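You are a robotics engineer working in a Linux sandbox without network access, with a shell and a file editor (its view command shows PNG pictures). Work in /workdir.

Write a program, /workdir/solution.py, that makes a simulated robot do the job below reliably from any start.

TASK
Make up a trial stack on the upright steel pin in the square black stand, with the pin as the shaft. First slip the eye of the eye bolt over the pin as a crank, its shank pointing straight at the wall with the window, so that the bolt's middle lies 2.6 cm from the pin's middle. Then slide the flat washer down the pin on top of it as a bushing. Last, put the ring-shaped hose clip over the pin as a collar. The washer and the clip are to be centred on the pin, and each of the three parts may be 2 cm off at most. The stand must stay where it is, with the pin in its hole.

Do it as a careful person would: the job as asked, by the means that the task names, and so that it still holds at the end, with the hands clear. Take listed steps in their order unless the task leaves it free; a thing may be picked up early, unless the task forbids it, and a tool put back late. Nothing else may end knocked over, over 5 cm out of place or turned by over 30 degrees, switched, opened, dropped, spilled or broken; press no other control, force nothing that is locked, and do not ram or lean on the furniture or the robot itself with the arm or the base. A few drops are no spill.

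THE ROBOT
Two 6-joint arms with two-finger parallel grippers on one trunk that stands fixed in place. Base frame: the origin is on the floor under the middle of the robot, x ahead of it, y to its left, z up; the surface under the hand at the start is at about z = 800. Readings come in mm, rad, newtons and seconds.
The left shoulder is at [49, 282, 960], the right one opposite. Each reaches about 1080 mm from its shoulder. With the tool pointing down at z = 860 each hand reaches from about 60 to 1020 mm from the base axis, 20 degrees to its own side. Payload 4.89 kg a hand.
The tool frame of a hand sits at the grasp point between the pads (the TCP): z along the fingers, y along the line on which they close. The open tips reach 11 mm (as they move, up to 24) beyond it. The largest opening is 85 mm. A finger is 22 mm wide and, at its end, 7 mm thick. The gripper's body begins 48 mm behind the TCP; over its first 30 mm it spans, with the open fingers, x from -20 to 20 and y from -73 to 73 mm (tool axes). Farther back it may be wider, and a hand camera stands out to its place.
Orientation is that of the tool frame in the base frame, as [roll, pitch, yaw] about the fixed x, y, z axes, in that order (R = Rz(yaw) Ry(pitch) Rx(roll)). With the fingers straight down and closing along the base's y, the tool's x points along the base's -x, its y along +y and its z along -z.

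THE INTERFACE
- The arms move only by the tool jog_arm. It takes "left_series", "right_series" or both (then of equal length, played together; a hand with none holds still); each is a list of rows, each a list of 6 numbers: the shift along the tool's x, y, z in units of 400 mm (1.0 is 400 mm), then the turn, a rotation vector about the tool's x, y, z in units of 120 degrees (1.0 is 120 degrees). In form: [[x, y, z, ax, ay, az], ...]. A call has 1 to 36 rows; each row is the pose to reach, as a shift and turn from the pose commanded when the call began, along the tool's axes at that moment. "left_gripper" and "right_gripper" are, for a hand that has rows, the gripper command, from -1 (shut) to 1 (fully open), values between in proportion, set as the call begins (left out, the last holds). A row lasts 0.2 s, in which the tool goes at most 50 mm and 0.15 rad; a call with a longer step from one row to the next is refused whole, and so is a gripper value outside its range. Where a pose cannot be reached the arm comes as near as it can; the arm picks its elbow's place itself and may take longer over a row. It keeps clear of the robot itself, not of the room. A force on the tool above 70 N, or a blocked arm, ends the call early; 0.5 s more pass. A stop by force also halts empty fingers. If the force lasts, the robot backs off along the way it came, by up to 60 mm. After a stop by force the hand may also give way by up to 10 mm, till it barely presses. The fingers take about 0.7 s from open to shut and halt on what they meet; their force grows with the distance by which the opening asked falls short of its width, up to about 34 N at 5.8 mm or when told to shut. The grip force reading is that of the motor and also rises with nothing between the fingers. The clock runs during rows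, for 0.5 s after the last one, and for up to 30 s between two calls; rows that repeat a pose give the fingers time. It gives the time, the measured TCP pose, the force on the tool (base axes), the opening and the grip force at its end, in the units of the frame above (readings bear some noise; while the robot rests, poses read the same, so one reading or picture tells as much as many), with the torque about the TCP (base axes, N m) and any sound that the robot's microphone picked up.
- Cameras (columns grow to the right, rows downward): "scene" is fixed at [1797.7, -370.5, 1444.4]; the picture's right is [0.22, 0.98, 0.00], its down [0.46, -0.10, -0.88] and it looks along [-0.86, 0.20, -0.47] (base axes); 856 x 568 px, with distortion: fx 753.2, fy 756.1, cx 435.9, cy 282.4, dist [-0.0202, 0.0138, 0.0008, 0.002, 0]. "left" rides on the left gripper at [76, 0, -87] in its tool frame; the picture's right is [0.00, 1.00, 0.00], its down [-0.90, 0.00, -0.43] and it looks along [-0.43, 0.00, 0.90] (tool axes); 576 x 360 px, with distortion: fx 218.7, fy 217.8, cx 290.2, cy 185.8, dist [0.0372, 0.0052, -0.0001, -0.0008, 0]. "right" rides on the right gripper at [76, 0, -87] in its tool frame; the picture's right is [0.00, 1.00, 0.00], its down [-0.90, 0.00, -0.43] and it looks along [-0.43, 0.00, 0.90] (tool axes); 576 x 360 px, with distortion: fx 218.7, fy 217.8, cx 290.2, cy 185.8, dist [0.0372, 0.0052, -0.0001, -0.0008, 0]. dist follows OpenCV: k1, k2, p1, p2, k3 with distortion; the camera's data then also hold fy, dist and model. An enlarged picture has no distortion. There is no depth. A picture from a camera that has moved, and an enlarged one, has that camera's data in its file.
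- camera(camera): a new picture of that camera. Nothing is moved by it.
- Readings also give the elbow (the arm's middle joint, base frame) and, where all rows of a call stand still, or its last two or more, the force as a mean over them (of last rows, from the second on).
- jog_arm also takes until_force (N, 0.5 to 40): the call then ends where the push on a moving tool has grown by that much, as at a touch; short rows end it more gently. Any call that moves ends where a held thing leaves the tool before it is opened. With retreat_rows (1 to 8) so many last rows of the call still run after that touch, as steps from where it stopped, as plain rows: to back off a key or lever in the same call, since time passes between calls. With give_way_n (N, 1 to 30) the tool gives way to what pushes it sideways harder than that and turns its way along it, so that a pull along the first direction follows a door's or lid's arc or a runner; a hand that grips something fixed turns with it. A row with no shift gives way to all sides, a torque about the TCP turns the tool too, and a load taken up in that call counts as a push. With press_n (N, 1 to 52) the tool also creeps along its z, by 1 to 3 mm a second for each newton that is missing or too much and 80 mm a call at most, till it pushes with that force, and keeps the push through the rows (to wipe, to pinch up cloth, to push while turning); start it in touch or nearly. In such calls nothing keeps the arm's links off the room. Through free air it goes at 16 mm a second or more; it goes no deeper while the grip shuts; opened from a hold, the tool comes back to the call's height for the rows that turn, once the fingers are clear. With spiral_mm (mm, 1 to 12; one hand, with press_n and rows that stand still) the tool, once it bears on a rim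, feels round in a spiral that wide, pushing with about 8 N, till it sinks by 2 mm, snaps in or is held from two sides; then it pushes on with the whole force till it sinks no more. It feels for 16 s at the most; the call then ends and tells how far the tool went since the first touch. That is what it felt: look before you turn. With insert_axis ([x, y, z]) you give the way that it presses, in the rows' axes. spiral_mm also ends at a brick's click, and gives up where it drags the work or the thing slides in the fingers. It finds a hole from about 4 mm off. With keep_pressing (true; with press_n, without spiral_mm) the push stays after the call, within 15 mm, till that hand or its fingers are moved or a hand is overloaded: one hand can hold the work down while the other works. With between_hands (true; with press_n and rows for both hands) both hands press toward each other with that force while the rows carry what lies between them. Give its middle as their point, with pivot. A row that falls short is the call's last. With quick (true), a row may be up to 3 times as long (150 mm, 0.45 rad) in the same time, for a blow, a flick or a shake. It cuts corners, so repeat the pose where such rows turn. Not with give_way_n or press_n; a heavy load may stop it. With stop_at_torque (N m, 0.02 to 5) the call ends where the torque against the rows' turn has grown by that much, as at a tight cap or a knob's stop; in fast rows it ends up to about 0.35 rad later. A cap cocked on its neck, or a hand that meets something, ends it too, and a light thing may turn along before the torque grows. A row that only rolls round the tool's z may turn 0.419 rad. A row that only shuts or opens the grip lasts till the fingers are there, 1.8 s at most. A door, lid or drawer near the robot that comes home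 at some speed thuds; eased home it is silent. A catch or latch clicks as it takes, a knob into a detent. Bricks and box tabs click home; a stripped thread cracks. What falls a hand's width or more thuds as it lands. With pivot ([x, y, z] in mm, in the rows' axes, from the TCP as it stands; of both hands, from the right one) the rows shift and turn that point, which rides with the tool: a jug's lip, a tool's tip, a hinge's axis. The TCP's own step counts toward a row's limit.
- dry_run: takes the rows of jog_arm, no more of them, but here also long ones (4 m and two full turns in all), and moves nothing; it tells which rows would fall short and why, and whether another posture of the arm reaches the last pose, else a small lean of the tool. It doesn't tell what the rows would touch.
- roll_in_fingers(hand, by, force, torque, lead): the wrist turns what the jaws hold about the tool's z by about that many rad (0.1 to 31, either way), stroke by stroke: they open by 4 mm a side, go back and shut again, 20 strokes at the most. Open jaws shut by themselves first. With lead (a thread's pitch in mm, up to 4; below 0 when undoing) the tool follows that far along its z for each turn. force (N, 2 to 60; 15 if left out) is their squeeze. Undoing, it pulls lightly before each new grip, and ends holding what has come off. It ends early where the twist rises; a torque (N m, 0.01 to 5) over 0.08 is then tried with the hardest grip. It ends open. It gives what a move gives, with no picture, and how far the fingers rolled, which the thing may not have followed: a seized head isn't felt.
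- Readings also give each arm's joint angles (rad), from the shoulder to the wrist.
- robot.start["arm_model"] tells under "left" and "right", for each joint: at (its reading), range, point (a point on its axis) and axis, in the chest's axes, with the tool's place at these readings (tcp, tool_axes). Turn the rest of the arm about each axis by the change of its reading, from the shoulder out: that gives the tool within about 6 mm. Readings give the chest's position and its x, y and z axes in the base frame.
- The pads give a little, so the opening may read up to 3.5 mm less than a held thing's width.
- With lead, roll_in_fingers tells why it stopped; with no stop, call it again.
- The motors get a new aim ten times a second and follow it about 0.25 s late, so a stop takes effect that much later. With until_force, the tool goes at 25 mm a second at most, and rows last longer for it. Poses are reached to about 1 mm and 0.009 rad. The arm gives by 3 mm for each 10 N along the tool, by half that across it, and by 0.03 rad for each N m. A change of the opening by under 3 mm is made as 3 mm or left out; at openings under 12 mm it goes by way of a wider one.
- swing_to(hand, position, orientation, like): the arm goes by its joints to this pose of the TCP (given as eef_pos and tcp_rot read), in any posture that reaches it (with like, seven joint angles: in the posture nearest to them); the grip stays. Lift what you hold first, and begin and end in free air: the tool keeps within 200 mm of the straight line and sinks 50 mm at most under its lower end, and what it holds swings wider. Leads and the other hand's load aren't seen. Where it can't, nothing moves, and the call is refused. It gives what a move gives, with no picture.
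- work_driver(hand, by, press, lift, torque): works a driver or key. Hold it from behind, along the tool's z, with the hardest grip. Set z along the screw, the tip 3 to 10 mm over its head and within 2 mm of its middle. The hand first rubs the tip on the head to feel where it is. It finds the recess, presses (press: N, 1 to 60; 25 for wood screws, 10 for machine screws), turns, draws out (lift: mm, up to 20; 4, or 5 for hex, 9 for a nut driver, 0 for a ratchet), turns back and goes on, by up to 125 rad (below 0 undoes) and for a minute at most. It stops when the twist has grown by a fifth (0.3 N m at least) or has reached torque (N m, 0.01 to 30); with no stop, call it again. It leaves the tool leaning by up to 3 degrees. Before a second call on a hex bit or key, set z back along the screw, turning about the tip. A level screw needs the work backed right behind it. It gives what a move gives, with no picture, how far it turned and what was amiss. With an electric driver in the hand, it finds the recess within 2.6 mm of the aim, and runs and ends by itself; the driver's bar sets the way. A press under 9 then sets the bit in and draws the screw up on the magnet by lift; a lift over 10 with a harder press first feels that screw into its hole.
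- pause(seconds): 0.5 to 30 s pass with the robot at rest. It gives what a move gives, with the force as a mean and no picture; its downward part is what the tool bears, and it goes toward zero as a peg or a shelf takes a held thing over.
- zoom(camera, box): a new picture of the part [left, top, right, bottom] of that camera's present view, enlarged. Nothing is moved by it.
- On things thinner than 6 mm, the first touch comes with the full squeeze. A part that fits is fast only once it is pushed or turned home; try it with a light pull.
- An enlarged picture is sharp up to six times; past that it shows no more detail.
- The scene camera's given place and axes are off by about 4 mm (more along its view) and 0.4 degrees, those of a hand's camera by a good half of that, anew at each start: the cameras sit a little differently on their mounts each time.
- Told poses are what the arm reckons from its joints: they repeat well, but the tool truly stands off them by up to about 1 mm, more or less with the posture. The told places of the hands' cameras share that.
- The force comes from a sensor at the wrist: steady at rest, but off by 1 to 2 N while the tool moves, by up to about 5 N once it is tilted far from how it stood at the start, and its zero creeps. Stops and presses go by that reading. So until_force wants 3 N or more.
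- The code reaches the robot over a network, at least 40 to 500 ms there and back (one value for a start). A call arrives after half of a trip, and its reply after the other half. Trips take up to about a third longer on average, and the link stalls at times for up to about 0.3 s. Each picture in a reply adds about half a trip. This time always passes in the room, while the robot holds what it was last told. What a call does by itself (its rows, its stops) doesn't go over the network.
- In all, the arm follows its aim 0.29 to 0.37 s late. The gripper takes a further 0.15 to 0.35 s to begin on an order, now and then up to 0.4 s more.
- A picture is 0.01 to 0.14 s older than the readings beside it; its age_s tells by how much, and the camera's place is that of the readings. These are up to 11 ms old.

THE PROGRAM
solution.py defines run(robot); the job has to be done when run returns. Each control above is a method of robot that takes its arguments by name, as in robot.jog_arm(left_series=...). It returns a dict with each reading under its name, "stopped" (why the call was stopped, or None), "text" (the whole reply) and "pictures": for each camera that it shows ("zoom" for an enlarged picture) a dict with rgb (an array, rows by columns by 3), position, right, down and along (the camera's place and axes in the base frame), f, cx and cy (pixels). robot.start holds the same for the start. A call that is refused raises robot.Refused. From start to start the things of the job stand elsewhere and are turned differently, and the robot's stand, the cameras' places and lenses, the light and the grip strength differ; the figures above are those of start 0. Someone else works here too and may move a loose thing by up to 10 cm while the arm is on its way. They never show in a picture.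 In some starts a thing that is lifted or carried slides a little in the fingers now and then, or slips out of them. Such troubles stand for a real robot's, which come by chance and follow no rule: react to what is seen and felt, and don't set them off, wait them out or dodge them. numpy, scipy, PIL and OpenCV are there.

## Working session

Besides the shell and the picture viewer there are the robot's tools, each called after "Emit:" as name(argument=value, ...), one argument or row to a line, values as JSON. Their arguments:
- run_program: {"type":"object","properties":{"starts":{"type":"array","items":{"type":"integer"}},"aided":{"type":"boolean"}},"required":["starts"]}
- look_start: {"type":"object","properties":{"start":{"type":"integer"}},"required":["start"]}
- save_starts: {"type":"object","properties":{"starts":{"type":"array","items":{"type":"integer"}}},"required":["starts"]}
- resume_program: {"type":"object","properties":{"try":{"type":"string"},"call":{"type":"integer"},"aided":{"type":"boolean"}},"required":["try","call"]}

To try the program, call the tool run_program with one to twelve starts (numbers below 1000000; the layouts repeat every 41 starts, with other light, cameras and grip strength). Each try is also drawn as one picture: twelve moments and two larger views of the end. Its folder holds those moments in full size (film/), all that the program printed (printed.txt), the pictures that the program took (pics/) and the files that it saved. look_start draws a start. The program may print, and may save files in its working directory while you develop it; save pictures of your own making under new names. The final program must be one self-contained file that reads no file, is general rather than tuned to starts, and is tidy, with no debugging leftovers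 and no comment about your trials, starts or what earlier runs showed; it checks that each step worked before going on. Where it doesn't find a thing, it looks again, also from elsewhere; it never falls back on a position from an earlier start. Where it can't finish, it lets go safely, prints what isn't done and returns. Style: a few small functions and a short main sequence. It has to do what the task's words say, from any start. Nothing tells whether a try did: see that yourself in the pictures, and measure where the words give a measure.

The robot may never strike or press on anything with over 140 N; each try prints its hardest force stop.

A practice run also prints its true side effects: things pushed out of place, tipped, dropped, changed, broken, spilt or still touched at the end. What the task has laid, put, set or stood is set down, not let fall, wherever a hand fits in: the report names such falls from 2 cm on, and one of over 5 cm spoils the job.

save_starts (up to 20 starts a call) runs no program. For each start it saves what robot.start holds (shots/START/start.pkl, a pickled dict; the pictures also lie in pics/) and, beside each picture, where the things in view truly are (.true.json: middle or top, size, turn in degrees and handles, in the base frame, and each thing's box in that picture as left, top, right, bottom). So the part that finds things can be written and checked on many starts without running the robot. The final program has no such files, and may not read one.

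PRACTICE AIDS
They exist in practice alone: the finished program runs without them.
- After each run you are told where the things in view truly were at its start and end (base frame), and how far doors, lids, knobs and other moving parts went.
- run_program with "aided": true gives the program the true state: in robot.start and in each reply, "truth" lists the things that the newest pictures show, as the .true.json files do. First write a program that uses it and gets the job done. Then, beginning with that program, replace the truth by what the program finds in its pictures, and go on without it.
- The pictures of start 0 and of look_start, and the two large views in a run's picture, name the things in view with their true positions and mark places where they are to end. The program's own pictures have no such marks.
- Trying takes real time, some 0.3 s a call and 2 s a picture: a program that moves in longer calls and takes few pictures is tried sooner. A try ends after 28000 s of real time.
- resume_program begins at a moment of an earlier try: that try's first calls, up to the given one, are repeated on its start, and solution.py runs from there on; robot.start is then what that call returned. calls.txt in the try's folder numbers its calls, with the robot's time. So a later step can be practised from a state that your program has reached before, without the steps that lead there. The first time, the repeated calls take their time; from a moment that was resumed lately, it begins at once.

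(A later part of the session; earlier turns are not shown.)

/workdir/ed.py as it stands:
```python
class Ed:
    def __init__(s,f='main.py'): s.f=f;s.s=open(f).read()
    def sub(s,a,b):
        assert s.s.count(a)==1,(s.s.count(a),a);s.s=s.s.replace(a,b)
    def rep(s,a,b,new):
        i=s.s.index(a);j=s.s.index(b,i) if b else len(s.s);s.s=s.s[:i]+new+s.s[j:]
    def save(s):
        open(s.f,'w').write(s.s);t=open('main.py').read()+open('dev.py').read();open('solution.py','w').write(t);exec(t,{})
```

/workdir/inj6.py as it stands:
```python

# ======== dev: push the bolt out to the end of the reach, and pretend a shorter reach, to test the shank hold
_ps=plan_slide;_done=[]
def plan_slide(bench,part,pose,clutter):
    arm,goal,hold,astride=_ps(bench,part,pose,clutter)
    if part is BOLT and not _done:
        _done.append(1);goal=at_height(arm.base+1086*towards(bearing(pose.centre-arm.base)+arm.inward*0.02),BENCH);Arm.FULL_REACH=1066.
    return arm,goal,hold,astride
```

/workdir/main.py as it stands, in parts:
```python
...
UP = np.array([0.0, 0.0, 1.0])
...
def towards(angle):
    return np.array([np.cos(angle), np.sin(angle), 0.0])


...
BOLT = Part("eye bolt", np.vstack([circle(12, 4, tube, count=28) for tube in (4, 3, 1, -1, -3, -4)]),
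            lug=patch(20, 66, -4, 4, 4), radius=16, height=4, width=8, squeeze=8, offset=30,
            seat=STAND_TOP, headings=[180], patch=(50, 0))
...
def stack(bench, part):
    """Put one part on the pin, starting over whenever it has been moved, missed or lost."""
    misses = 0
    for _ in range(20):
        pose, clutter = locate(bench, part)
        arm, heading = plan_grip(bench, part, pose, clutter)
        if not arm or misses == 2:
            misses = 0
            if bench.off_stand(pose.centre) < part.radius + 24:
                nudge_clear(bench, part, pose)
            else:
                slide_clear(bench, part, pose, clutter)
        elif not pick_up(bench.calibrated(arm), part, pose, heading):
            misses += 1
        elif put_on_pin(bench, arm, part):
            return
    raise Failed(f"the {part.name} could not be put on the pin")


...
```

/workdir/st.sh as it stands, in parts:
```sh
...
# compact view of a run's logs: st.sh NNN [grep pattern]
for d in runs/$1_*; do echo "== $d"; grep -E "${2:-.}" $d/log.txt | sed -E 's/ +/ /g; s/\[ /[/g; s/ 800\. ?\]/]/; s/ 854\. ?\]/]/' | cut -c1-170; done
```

Emit:
run_program(
  starts=[128,132,135,183],
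  aided=true,
)

```text
start 128: the program ran to its end; ended at 114 s after 57 calls; force stops 0; side effects: none; picture: runs/034_start128/film.png
truly, at the start (base frame, mm): eye bolt middle [1037.0, -82.0, 804.0], turned -90.0 degrees; white bench top [895.0, -200.0, 800.0], turned -90.0 degrees; washer middle [640.0, -52.0, 801.0], turned -51.0 degrees; hose clip middle [981.0, 46.0, 806.0], turned -55.0 degrees; pin stand middle [813.0, -11.0, 809.0], turned -135.0 degrees
truly, at the end (base frame, mm): eye bolt middle [1131.0, -90.0, 804.0], turned -84.0 degrees; white bench top [895.0, -200.0, 800.0], turned -90.0 degrees; washer middle [640.0, -52.0, 801.0], turned -51.0 degrees; hose clip middle [981.0, 46.0, 806.0], turned -55.0 degrees
Not done: eye bolt, washer, hose clip (the eye bolt is out of reach).

start 132: the program ran to its end; ended at 723 s after 429 calls; force stops 0; side effects: none; picture: runs/034_start132/film.png
truly, at the start (base frame, mm): eye bolt middle [1036.0, -83.0, 804.0], turned -90.0 degrees; white bench top [895.0, -250.0, 800.0], turned -90.0 degrees; washer middle [783.0, -227.0, 801.0], turned 43.0 degrees; hose clip middle [1023.0, 93.0, 806.0], turned -80.0 degrees; dowel pin middle [813.0, -24.0, 829.0], turned -135.0 degrees; pin stand middle [813.0, -61.0, 809.0], turned -135.0 degrees
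truly, at the end (base frame, mm): eye bolt middle [1069.0, -53.0, 804.0], turned -91.0 degrees; white bench top [895.0, -250.0, 800.0], turned -90.0 degrees; washer middle [783.0, -227.0, 801.0], turned 43.0 degrees; hose clip middle [1023.0, 93.0, 806.0], turned -80.0 degrees
truly, parts that move: bench scale tare button slides from 0 (shut) to 2 (open) mm: -0 at the start, -0 to -0 on the way, -0 at the end
Not done: eye bolt, washer, hose clip (the eye bolt could not be put on the pin).

start 135: the program ran to its end; ended at 467 s after 255 calls; force stops 0; side effects: none; picture: runs/034_start135/film.png
truly, at the start (base frame, mm): eye bolt middle [1035.0, -34.0, 804.0], turned -90.0 degrees; white bench top [945.0, -200.0, 800.0], turned -90.0 degrees; washer middle [825.0, -261.0, 801.0], turned -37.0 degrees; hose clip middle [955.0, 91.0, 806.0], turned -97.0 degrees
truly, at the end (base frame, mm): eye bolt middle [863.0, -2.0, 822.0], turned -90.0 degrees; white bench top [945.0, -200.0, 800.0], turned -90.0 degrees; washer middle [863.0, 26.0, 827.0], turned -20.0 degrees; hose clip middle [862.0, 30.0, 828.0], turned -177.0 degrees
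truly, parts that move: bench scale tare button slides from 0 (shut) to 2 (open) mm: -0 at the start, -0 to -0 on the way, -0 at the end
The stack is made up.

start 183: the program ran to its end; ended at 318 s after 201 calls; force stops 0; side effects: none; picture: runs/034_start183/film.png
truly, at the start (base frame, mm): eye bolt middle [1044.0, -96.0, 804.0], turned -90.0 degrees; white bench top [895.0, -200.0, 800.0], turned -90.0 degrees; washer middle [696.0, -57.0, 801.0], turned -98.0 degrees; hose clip middle [954.0, 157.0, 806.0], turned -66.0 degrees; pin stand middle [813.0, -11.0, 809.0], turned -135.0 degrees; dowel pin middle [813.0, 26.0, 829.0], turned -135.0 degrees
truly, at the end (base frame, mm): eye bolt middle [813.0, 0.0, 822.0], turned -90.0 degrees; white bench top [895.0, -200.0, 800.0], turned -90.0 degrees; washer middle [814.0, 26.0, 827.0], turned -100.0 degrees; hose clip middle [812.0, 18.0, 832.0], turned 0.0 degrees
truly, parts that move: bench scale tare button slides from 0 (shut) to 2 (open) mm: -0 at the start, -0 to -0 on the way, -0 at the end
The stack is made up.
```

```bash
cd /workdir && for s in 128 132 135 183; do echo == $s; awk '/pick_up True/{exit} 1' runs/034_start$s/log.txt | sed -E 's/ +/ /g' | grep -v calibrate | cut -c1-150; done
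```

```text
== 128
 31 find eye bolt [1038.2 -55.9 800. ] 267 0.24 0.73 0.70 T[1037, -82, 804] y-90 t0
 31 plan_slide right [ 882.2 -120.9] [-1.3 -0.8] False T[1037, -82, 804] y-90 t0
 40 slide_clear right[1068.6 -21.6 800.5] w0.0 g24.7 0.64 T[1068, -49, 804] y-89 t0
 44 find eye bolt [1066.9 -23.6 800. ] 269 0.70 T[1068, -50, 804] y-89 t0
 44 plan_slide right [ 884.9 -127.6] [ -1. -56.] False T[1068, -50, 804] y-89 t0
 47 slide_clear right[1066.4 -79.9 828.2] w57.4 g0.1 0.03 T[1131, -90, 804] y-84 t0
 54 find eye bolt [1127.4 -64.4 800. ] 274 0.73 0.72 T[1131, -90, 804] y-84 t0
Not done: eye bolt, washer, hose clip (the eye bolt is out of reach).
cpu 13
== 132
 35 find eye bolt [1034.7 -59. 800. ] 268 0.29 0.06 0.24 0.62 0.66 T[1036, -83, 804] y-90 t0
 35 plan_slide right [ 891.7 -150. ] [-1.3 -0.8] False T[1036, -83, 804] y-90 t0
 44 slide_clear right[1069.7 -24. 801.2] w0.0 g20.8 0.64 T[1066, -52, 804] y-94 t0
 48 find eye bolt [1066.2 -27. 800. ] 264 0.68 T[1066, -52, 804] y-94 t0
 48 plan_slide right [ 884.2 -144. ] [ -5.9 -55.7] False T[1066, -52, 804] y-94 t0
 56 slide_clear right[ 877.8 -198.5 806.1] w0.0 g25.6 0.69 T[1066, -52, 804] y-94 t0
 69 find eye bolt [1066.4 -26.6 800. ] 264 0.08 0.26 0.71 0.68 T[1066, -52, 804] y-94 t0
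 69 plan_slide right [ 884.4 -143.6] [ -5.9 -55.7] False T[1066, -52, 804] y-94 t0
 77 slide_clear right[ 879. -199.9 807.1] w0.0 g23.7 0.68 T[1066, -52, 804] y-94 t0
 90 find eye bolt [1066.5 -26.6 800. ] 264 0.07 0.24 0.70 0.68 T[1066, -52, 804] y-94 t0
 90 plan_slide right [ 884.5 -143.6] [ -5.9 -55.7] False T[1066, -52, 804] y-94 t0
 98 slide_clear right[ 878.1 -198.2 807. ] w0.0 g22.3 0.70 T[1066, -52, 804] y-93 t0
111 find eye bolt [1066.8 -26.7 800. ] 264 0.07 0.27 0.69 0.68 T[1066, -52, 804] y-93 t0
111 plan_slide right [ 884.8 -143.7] [ -5.9 -55.7] False T[1066, -52, 804] y-93 t0
119 slide_clear right[ 878.6 -199.5 807.6] w0.0 g25.2 0.66 T[1067, -52, 804] y-93 t0
132 find eye bolt [1067.1 -26.9 800. ] 264 0.07 0.30 0.70 0.70 T[1067, -52, 804] y-93 t0
132 plan_slide right [ 885.1 -143.9] [ -5.9 -55.7] False T[1067, -52, 804] y-93 t0
140 slide_clear right[ 879.8 -199.7 807.5] w0.0 g25.2 0.68 T[1067, -52, 804] y-93 t0
152 find eye bolt [1067. -26.6 800. ] 264 0.28 0.73 0.71 T[1067, -52, 804] y-93 t0
152 plan_slide right [ 885. -143.7] [ -5.9 -55.7] False T[1067, -52, 804] y-93 t0
160 slide_clear right[ 879.7 -200.6 807.5] w0.0 g25.3 0.67 T[1067, -52, 804] y-93 t0
173 find eye bolt [1067.2 -26.2 800. ] 264 0.07 0.27 0.66 0.69 T[1067, -52, 804] y-93 t0
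173 plan_slide right [ 885.2 -143.2] [ -5.9 -55.7] False T[1067, -52, 804] y-93 t0
181 slide_clear right[ 879.4 -198.7 806. ] w0.0 g25.0 0.68 T[1067, -52, 804] y-93 t0
193 find eye bolt [1067.5 -26. 800. ] 265 0.34 0.70 0.70 T[1067, -52, 804] y-93 t0
193 plan_slide right [ 885.5 -143. ] [ -4.9 -55.8] False T[1067, -52, 804] y-93 t0
201 slide_clear right[ 881. -199. 806.5] w0.0 g23.9 0.66 T[1067, -52, 804] y-93 t0
214 find eye bolt [1067.6 -26.2 800. ] 265 0.08 0.28 0.71 0.70 T[1067, -52, 804] y-93 t0
214 plan_slide right [ 885.6 -143.2] [ -4.9 -55.8] False T[1067, -52, 804] y-93 t0
222 slide_clear right[ 881.1 -198.6 807.7] w0.0 g25.0 0.64 T[1068, -51, 804] y-93 t0
235 find eye bolt [1067.8 -26.1 800. ] 265 0.08 0.28 0.69 0.69 T[1068, -51, 804] y-93 t0
235 plan_slide right [ 885.8 -143.1] [ -4.9 -55.8] False T[1068, -51, 804] y-93 t0
243 slide_clear right[ 881.8 -199.5 807.3] w0.0 g23.7 0.64 T[1068, -51, 804] y-93 t0
256 find eye bolt [1067.8 -26.1 800. ] 265 0.06 0.26 0.69 0.69 T[1068, -51, 804] y-93 t0
256 plan_slide right [ 885.8 -143.1] [ -4.9 -55.8] False T[1068, -51, 804] y-93 t0
264 slide_clear right[ 882. -199.2 806.8] w0.0 g24.7 0.64 T[1068, -52, 804] y-93 t0
276 find eye bolt [1068. -26.2 800. ] 265 0.30 0.72 0.68 T[1068, -52, 804] y-93 t0
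276 plan_slide right [ 886. -143.2] [ -4.9 -55.8] False T[1068, -52, 804] y-93 t0
284 slide_clear right[ 880.6 -198.7 807.1] w0.0 g25.2 0.65 T[1068, -51, 804] y-92 t0
297 find eye bolt [1068.2 -26.1 800. ] 266 0.07 0.31 0.72 0.69 T[1068, -51, 804] y-92 t0
297 plan_slide right [ 886.2 -143.1] [ -3.9 -55.9] False T[1068, -51, 804] y-92 t0
305 slide_clear right[ 882. -199.9 806.3] w0.0 g24.9 0.64 T[1068, -51, 804] y-92 t0
317 find eye bolt [1068.5 -26.4 800. ] 265 0.27 0.72 0.69 T[1068, -51, 804] y-92 t0
317 plan_slide right [ 886.5 -143.4] [ -4.9 -55.8] False T[1068, -51, 804] y-92 t0
325 slide_clear right[ 881.8 -198.9 805.9] w0.0 g24.9 0.67 T[1068, -51, 804] y-92 t0
337 find eye bolt [1068.2 -26.4 800. ] 265 0.29 0.70 0.71 T[1068, -51, 804] y-92 t0
337 plan_slide right [ 886.2 -143.4] [ -4.9 -55.8] False T[1068, -51, 804] y-92 t0
345 slide_clear right[ 881.7 -199.5 806. ] w0.0 g24.6 0.63 T[1069, -52, 804] y-92 t0
357 find eye bolt [1068.6 -26.6 800. ] 266 0.27 0.70 0.67 T[1069, -52, 804] y-92 t0
357 plan_slide right [ 886.6 -143.6] [ -3.9 -55.9] False T[1069, -52, 804] y-92 t0
365 slide_clear right[ 881.6 -199.5 807.5] w0.0 g23.9 0.61 T[1069, -52, 804] y-92 t0
377 find eye bolt [1068.7 -26.9 800. ] 266 0.28 0.68 0.69 T[1069, -52, 804] y-92 t0
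377 plan_slide right [ 886.7 -143.9] [ -3.9 -55.9] False T[1069, -52, 804] y-92 t0
385 slide_clear right[ 882.5 -198.9 807.1] w0.0 g22.7 0.64 T[1069, -53, 804] y-91 t0
397 find eye bolt [1068.5 -27.8 800. ] 266 0.27 0.70 0.68 T[1069, -53, 804] y-91 t0
397 plan_slide right [ 886.5 -144.8] [ -3.9 -55.9] False T[1069, -53, 804] y-91 t0
405 slide_clear right[ 882.7 -200.3 807.5] w0.0 g25.0 0.64 T[1069, -53, 804] y-91 t0
418 find eye bolt [1068.5 -27.7 800. ] 266 0.08 0.29 0.70 0.68 T[1069, -53, 804] y-91 t0
418 plan_slide right [ 886.5 -144.7] [ -3.9 -55.9] False T[1069, -53, 804] y-91 t0
426 slide_clear right[ 882.8 -200.6 806.9] w0.0 g24.1 0.65 T[1069, -53, 804] y-91 t0
Not done: eye bolt, washer, hose clip (the eye bolt could not be put on the pin).
cpu 92
== 135
 21 find eye bolt [1034.3 -7.3 800. ] 268 0.75 0.77 T[1035, -34, 804] y-90 t0
 21 plan_slide right [ 891.3 -150.3] [-1.3 -0.8] False T[1035, -34, 804] y-90 t0
 29 slide_clear right[1049.4 23. 801. ] w0.0 g20.3 0.73 T[1048, -5, 804] y-90 t0
 35 find eye bolt [1048.7 20. 800. ] 268 0.66 T[1048, -5, 804] y-90 t0
 35 plan_slide right [ 879.7 -136. ] [ -2. -56.] False T[1048, -5, 804] y-90 t0
 45 slide_clear right[ 877.7 -190.7 807. ] w0.0 g19.3 0.66 T[1048, -5, 804] y-90 t0
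 58 find eye bolt [1047. 22.3 800. ] 268 0.36 0.30 0.73 0.77 T[1048, -5, 804] y-90 t0
 58 plan_slide left [956. 256.3] [-1.3 0.8] False T[1048, -5, 804] y-90 t0
 75 slide_clear left[954.3 257. 800.3] w0.0 g15.7 0.69 T[967, 231, 804] y-67 t0
 79 find eye bolt [957.3 255.1 800. ] 290 0.72 T[967, 232, 804] y-67 t0
 79 plan_slide left [918.3 255.1] [-1.4 0.5] False T[967, 232, 804] y-67 t0
 87 slide_clear left[917.4 255.7 800.5] w0.0 g19.2 0.64 T[934, 232, 804] y-59 t0
 91 find eye bolt [919.9 253.7 800. ] 299 0.71 T[934, 232, 804] y-59 t0
== 183
 43 find eye bolt [1043. -68. 800.] 268 0.28 0.09 0.18 0.66 0.66 T[1044, -96, 804] y-90 t0
 43 plan_slide right [ 887. -133.] [-1.3 -0.7] False T[1044, -96, 804] y-90 t0
 52 slide_clear right[1074.5 -35.1 800.5] w0.0 g31.9 0.70 T[1073, -63, 804] y-90 t0
 56 find eye bolt [1073.7 -33.5 800. ] 268 0.75 T[1073, -62, 804] y-90 t0
 56 plan_slide right [ 878.7 -111.5] [ -2. -56.] False T[1073, -62, 804] y-90 t0
 64 slide_clear right[ 875.9 -166.7 807.4] w0.0 g33.4 0.53 T[880, -139, 804] y-94 t0
 68 find eye bolt [ 882.1 -110.5 800. ] 264 0.72 T[879, -139, 804] y-94 t0
```

```bash
cd /workdir && cat > e_.py <<'E'
from ed import Ed
e=Ed()
e.sub('''        if part is BOLT and spare < -8:
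            hold = min(hold, 56 * towards(pose.angle), key''','''        if part is BOLT and spare < -9:
            hold = min(hold, 56 * towards(pose.angle) + 7 * outward, key''')
e.save()
E
python3 e_.py && awk 'length>120' main.py; sed -i 's/FULL_REACH=1066\./FULL_REACH=1069./' inj6.py; cat main.py dev.py inj6.py | sed 's/for _ in range(20):/for _ in range(7):/' > solution.py && python3 -c "import solution"
```

```text
(no output)
```

Emit:
run_program(
  starts=[132,135,183,169],
  aided=true,
)

```text
start 132: the program ran to its end; ended at 339 s after 192 calls; force stops 0; side effects: none; picture: runs/035_start132/film.png
truly, at the start (base frame, mm): eye bolt middle [1036.0, -83.0, 804.0], turned -90.0 degrees; white bench top [895.0, -250.0, 800.0], turned -90.0 degrees; washer middle [783.0, -227.0, 801.0], turned 43.0 degrees; hose clip middle [1023.0, 93.0, 806.0], turned -80.0 degrees; dowel pin middle [813.0, -24.0, 829.0], turned -135.0 degrees; pin stand middle [813.0, -61.0, 809.0], turned -135.0 degrees
truly, at the end (base frame, mm): eye bolt middle [813.0, -51.0, 822.0], turned -90.0 degrees; white bench top [895.0, -250.0, 800.0], turned -90.0 degrees; washer middle [813.0, -26.0, 827.0], turned 58.0 degrees; hose clip middle [812.0, -20.0, 828.0], turned -179.0 degrees
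truly, parts that move: bench scale tare button slides from 0 (shut) to 2 (open) mm: -0 at the start, -0 to -0 on the way, -0 at the end
The stack is made up.

start 135: the program ran to its end; ended at 332 s after 189 calls; force stops 0; side effects: none; picture: runs/035_start135/film.png
truly, at the start (base frame, mm): eye bolt middle [1035.0, -34.0, 804.0], turned -90.0 degrees; white bench top [945.0, -200.0, 800.0], turned -90.0 degrees; washer middle [825.0, -261.0, 801.0], turned -37.0 degrees; hose clip middle [955.0, 91.0, 806.0], turned -97.0 degrees
truly, at the end (base frame, mm): eye bolt middle [864.0, 0.0, 822.0], turned -90.0 degrees; white bench top [945.0, -200.0, 800.0], turned -90.0 degrees; washer middle [862.0, 25.0, 827.0], turned -20.0 degrees; hose clip middle [863.0, 30.0, 828.0], turned -180.0 degrees
truly, parts that move: bench scale tare button slides from 0 (shut) to 2 (open) mm: -0 at the start, -0 to -0 on the way, -0 at the end
The stack is made up.

start 183: the program ran to its end; ended at 443 s after 283 calls; force stops 0; side effects: washer was let fall 3 cm into its place; picture: runs/035_start183/film.png
truly, at the start (base frame, mm): eye bolt middle [1044.0, -96.0, 804.0], turned -90.0 degrees; white bench top [895.0, -200.0, 800.0], turned -90.0 degrees; washer middle [696.0, -57.0, 801.0], turned -98.0 degrees; hose clip middle [954.0, 157.0, 806.0], turned -66.0 degrees; pin stand middle [813.0, -11.0, 809.0], turned -135.0 degrees; dowel pin middle [813.0, 26.0, 829.0], turned -135.0 degrees
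truly, at the end (base frame, mm): eye bolt middle [812.0, -6.0, 822.0], turned -89.0 degrees; white bench top [895.0, -200.0, 800.0], turned -90.0 degrees; washer middle [812.0, 22.0, 827.0], turned 166.0 degrees; hose clip middle [812.0, 16.0, 829.0], turned 3.0 degrees
truly, parts that move: bench scale tare button slides from 0 (shut) to 2 (open) mm: -0 at the start, -0 to -0 on the way, -0 at the end
The stack is made up.

start 169: the program ran to its end; ended at 321 s after 173 calls; force stops 0; side effects: none; picture: runs/035_start169/film.png
truly, at the start (base frame, mm): eye bolt middle [1037.0, -82.0, 804.0], turned -90.0 degrees; white bench top [895.0, -200.0, 800.0], turned -90.0 degrees; washer middle [640.0, -52.0, 801.0], turned -51.0 degrees; hose clip middle [981.0, 46.0, 806.0], turned -55.0 degrees; pin stand middle [813.0, -11.0, 809.0], turned -135.0 degrees; dowel pin middle [813.0, 26.0, 829.0], turned -135.0 degrees
truly, at the end (base frame, mm): eye bolt middle [813.0, -1.0, 822.0], turned -90.0 degrees; white bench top [895.0, -200.0, 800.0], turned -90.0 degrees; washer middle [813.0, 25.0, 827.0], turned -109.0 degrees; hose clip middle [814.0, 23.0, 829.0], turned 2.0 degrees
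The stack is made up.
```

```bash
cd /workdir && for s in 132 135 183 169; do echo == $s; awk '/pick_up True/{exit} 1' runs/035_start$s/log.txt | sed -E 's/ +/ /g' | grep -vE "calibrate|find" | cut -c1-130 | head -10; done
```

```text
== 132
 35 plan_slide right [ 891.6 -150. ] [-1.3 -0.8] False T[1036, -83, 804] y-90 t0
 44 slide_clear right[1069.4 -23.7 801.2] w0.0 g21.1 0.64 T[1067, -52, 804] y-90 t0
 48 plan_slide right [ 884.4 -143.4] [ 3. -52.3] False T[1067, -52, 804] y-90 t0
 56 slide_clear right[ 887.4 -195.6 808.2] w0.0 g25.1 0.33 T[1019, -86, 804] y-102 t0
 68 plan_slide right [ 893. -151.9] [-1.3 -0.8] False T[1019, -86, 804] y-102 t0
 76 slide_clear right[ 891.5 -152.4 801. ] w0.0 g20.8 0.60 T[888, -177, 804] y-104 t0
== 135
 21 plan_slide right [ 891.1 -150.2] [-1.3 -0.8] False T[1035, -34, 804] y-90 t0
 29 slide_clear right[1049.9 23.2 801.1] w0.0 g16.1 0.73 T[1049, -4, 804] y-90 t0
 35 plan_slide left [958.6 254.4] [-1.3 0.8] False T[1049, -4, 804] y-90 t0
 51 slide_clear left[957.5 254.7 801.2] w0.0 g16.4 0.63 T[968, 228, 804] y-73 t0
 55 plan_slide left [921.5 265.4] [-1.4 0.5] False T[968, 228, 804] y-73 t0
 63 slide_clear left[920. 265.4 800.4] w0.0 g16.3 0.67 T[935, 241, 804] y-63 t0
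== 183
 37 plan_slide right [ 886.8 -132.9] [-1.3 -0.7] False T[1044, -96, 804] y-90 t0
 46 slide_clear right[1073.7 -35. 800.6] w0.0 g31.6 0.68 T[1072, -62, 804] y-91 t0
 50 plan_slide right [ 878.7 -111.6] [ 2.1 -52.3] False T[1072, -62, 804] y-91 t0
 58 slide_clear right[ 880.5 -163.6 806.9] w0.0 g33.7 0.35 T[879, -139, 804] y-96 t0
== 169
 31 plan_slide right [ 878.7 -109.3] [-1.3 -0.8] False T[1037, -82, 804] y-90 t0
 40 slide_clear right[1069. -20.9 801.1] w0.0 g15.0 0.67 T[1065, -48, 804] y-93 t0
 44 plan_slide right [ 883.1 -126.3] [ 1.1 -52.1] False T[1065, -48, 804] y-93 t0
 52 slide_clear right[ 884.3 -177.9 807.8] w0.0 g20.8 0.50 T[885, -152, 804] y-98 t0
```

```bash
cd /workdir && awk '/find washer/{f=1} /find hose/{exit} f' runs/035_start183/log.txt | sed -E 's/ +/ /g' | cut -c1-150; cat > e_.py <<'E'
from ed import Ed
e=Ed()
e.sub("above = pose.centre + (0 if astride else hold) + 28 * UP","above = pose.centre + min(hold @ outward, 0) * outward + 28 * UP")
e.save()
E
python3 e_.py; cp main.py main_v9.py; cat main.py dev.py inj6.py | sed 's/for _ in range(20):/for _ in range(9):/' > solution.py
```

```text
 95 find washer [696.2 -54.9 800. ] 0 0.12 0.10 0.72 0.83 T[696, -57, 801] y-98 t0
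101 pick_up True right [696.6 -55.2 799.8] w23.6 g19.2 0.75 T[697, -57, 801] y-98 t0
107 sits_level True pin[815. 26.4 854. ] focus[-1.4 0.9 24. ] w23.6 0.69 0.74@0 T[783, -12, 835] y-98 t0
109 thread False [815.4 26.6 858.1] w19.4 g2.2 T[817, 26, 857] y-100 t8
114 is_seated False 0.73 0.74@0 T[880, 32, 801] y-57 t0
117 is_seated False 0.64 0.72@18 T[880, 32, 801] y-57 t0
124 find washer [880.3 34.5 800. ] 0 0.78 0.83 T[880, 32, 801] y-57 t0
132 calibrate left True [814.3 27. 854. ] 0.72 0.84 0.69 T[880, 32, 801] y-57 t0
138 pick_up True left [880.7 34.7 800.9] w23.9 g19.3 0.78 T[879, 33, 801] y-57 t0
144 sits_level True pin[813.7 26.9 854. ] focus[-0.5 0.1 24. ] w23.9 0.70 0.72@0 T[845, -13, 835] y-28 t0
 !STOP 146 stopped in row 2 (left hand): the held thing left the tool; the commanded pose is now the 
146 thread False [813.5 26.7 860.2] w18.2 g0.0 T[836, 8, 819] y-58 t0
151 is_seated False 0.74 0.70@-18 T[836, 8, 819] y-58 t0
154 is_seated False 0.74 0.75@-12 T[836, 8, 819] y-58 t0
159 find washer [837.4 8.7 818. ] 0 0.92 T[836, 8, 819] y-58 t0
169 nudge_clear left[814. -43.5 878.9] w85.1 g0.0T[814, 25, 829] y-135 t0 0.86 0.73 T[840, -1, 819] y-58 t0
174 find washer [841.3 0.6 818. ] 0 0.93 T[840, -1, 819] y-58 t0
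181 pick_up True left [841.7 1.2 818.6] w23.2 g16.1 0.82 T[841, 0, 819] y-60 t0
185 thread False [847. -11.2 833.4] w23.2 g16.4 0.70 T[846, -12, 834] y-135 t0
203 calibrate left False [814.6 26.8 854. ] 0.81 0.69 0.63 0.06 T[846, -12, 819] y-135 t0
210 calibrate left True [813.4 20.4 854. ] 0.79 0.86 0.71 T[846, -12, 819] y-135 t0
219 find washer [847.1 -11.6 818. ] 0 0.74 0.75 0.93 T[846, -12, 819] y-135 t0
226 pick_up True left [846.9 -10.8 818.7] w23.9 g19.6 0.83 T[846, -12, 819] y-133 t0
231 sits_level True pin[812.5 22.5 854. ] focus[ 0.9 0. 24. ] w23.2 0.68 0.71@0 T[844, -19, 835] y165 t1
 !STOP 233 stopped in row 3 (left hand): the held thing left the tool; the commanded pose is now the 
233 thread False [812.4 22.5 859.2] w20.1 g0.1 T[812, 22, 827] y166 t0
238 is_seated True 0.73 0.63@-6 T[812, 22, 827] y166 t0
```

Emit:
run_program(
  starts=[132,169],
  aided=true,
)

```text
start 132: the program ran to its end; ended at 113 s after 60 calls; force stops 0; side effects: none; picture: runs/036_start132/film.png
truly, at the start (base frame, mm): eye bolt middle [1036.0, -83.0, 804.0], turned -90.0 degrees; white bench top [895.0, -250.0, 800.0], turned -90.0 degrees; washer middle [783.0, -227.0, 801.0], turned 43.0 degrees; hose clip middle [1023.0, 93.0, 806.0], turned -80.0 degrees; dowel pin middle [813.0, -24.0, 829.0], turned -135.0 degrees; pin stand middle [813.0, -61.0, 809.0], turned -135.0 degrees
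truly, at the end (base frame, mm): eye bolt middle [1133.0, -100.0, 804.0], turned -63.0 degrees; white bench top [895.0, -250.0, 800.0], turned -90.0 degrees; washer middle [783.0, -227.0, 801.0], turned 43.0 degrees; hose clip middle [1023.0, 93.0, 806.0], turned -80.0 degrees
Not done: eye bolt, washer, hose clip (the eye bolt is out of reach).

start 169: the program ran to its end; ended at 305 s after 168 calls; force stops 0; side effects: none; picture: runs/036_start169/film.png
truly, at the start (base frame, mm): eye bolt middle [1037.0, -82.0, 804.0], turned -90.0 degrees; white bench top [895.0, -200.0, 800.0], turned -90.0 degrees; washer middle [640.0, -52.0, 801.0], turned -51.0 degrees; hose clip middle [981.0, 46.0, 806.0], turned -55.0 degrees; pin stand middle [813.0, -11.0, 809.0], turned -135.0 degrees; dowel pin middle [813.0, 26.0, 829.0], turned -135.0 degrees
truly, at the end (base frame, mm): eye bolt middle [813.0, -1.0, 822.0], turned -90.0 degrees; white bench top [895.0, -200.0, 800.0], turned -90.0 degrees; washer middle [813.0, 26.0, 827.0], turned -109.0 degrees; hose clip middle [813.0, 24.0, 829.0], turned 0.0 degrees
The stack is made up.
```

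```bash
cd /workdir && for s in 132 169; do echo == $s; awk '/pick_up True/{exit} 1' runs/036_start$s/log.txt | sed -E 's/ +/ /g' | grep -vE "calibrate|find" | cut -c1-130 | head -8; done
```

```text
== 132
 35 plan_slide right [ 891.6 -150.1] [-1.3 -0.8] False T[1036, -83, 804] y-90 t0
 44 slide_clear right[1069. -22.9 801.1] w0.0 g21.5 0.65 T[1065, -51, 804] y-93 t0
 48 plan_slide right [ 883.1 -142.1] [ 1.1 -52.1] False T[1065, -51, 804] y-93 t0
 51 slide_clear right[1042.7 -38.6 827.8] w57.2 g0.1 0.04 T[1119, -89, 804] y-63 t0
Not done: eye bolt, washer, hose clip (the eye bolt is out of reach).
cpu 12
== 169
 31 plan_slide right [ 878.6 -109.2] [-1.3 -0.8] False T[1037, -82, 804] y-90 t0
 35 slide_clear right[1034.1 -57.3 829.1] w57.2 g0.1 0.06 T[974, -66, 804] y-89 t0
 42 plan_slide right [ 876.3 -101.4] [-1.3 -0.8] False T[954, -62, 804] y-94 t0
 50 slide_clear right[ 874.7 -102. 801.1] w0.0 g15.2 0.69 T[875, -126, 804] y-95 t0
```

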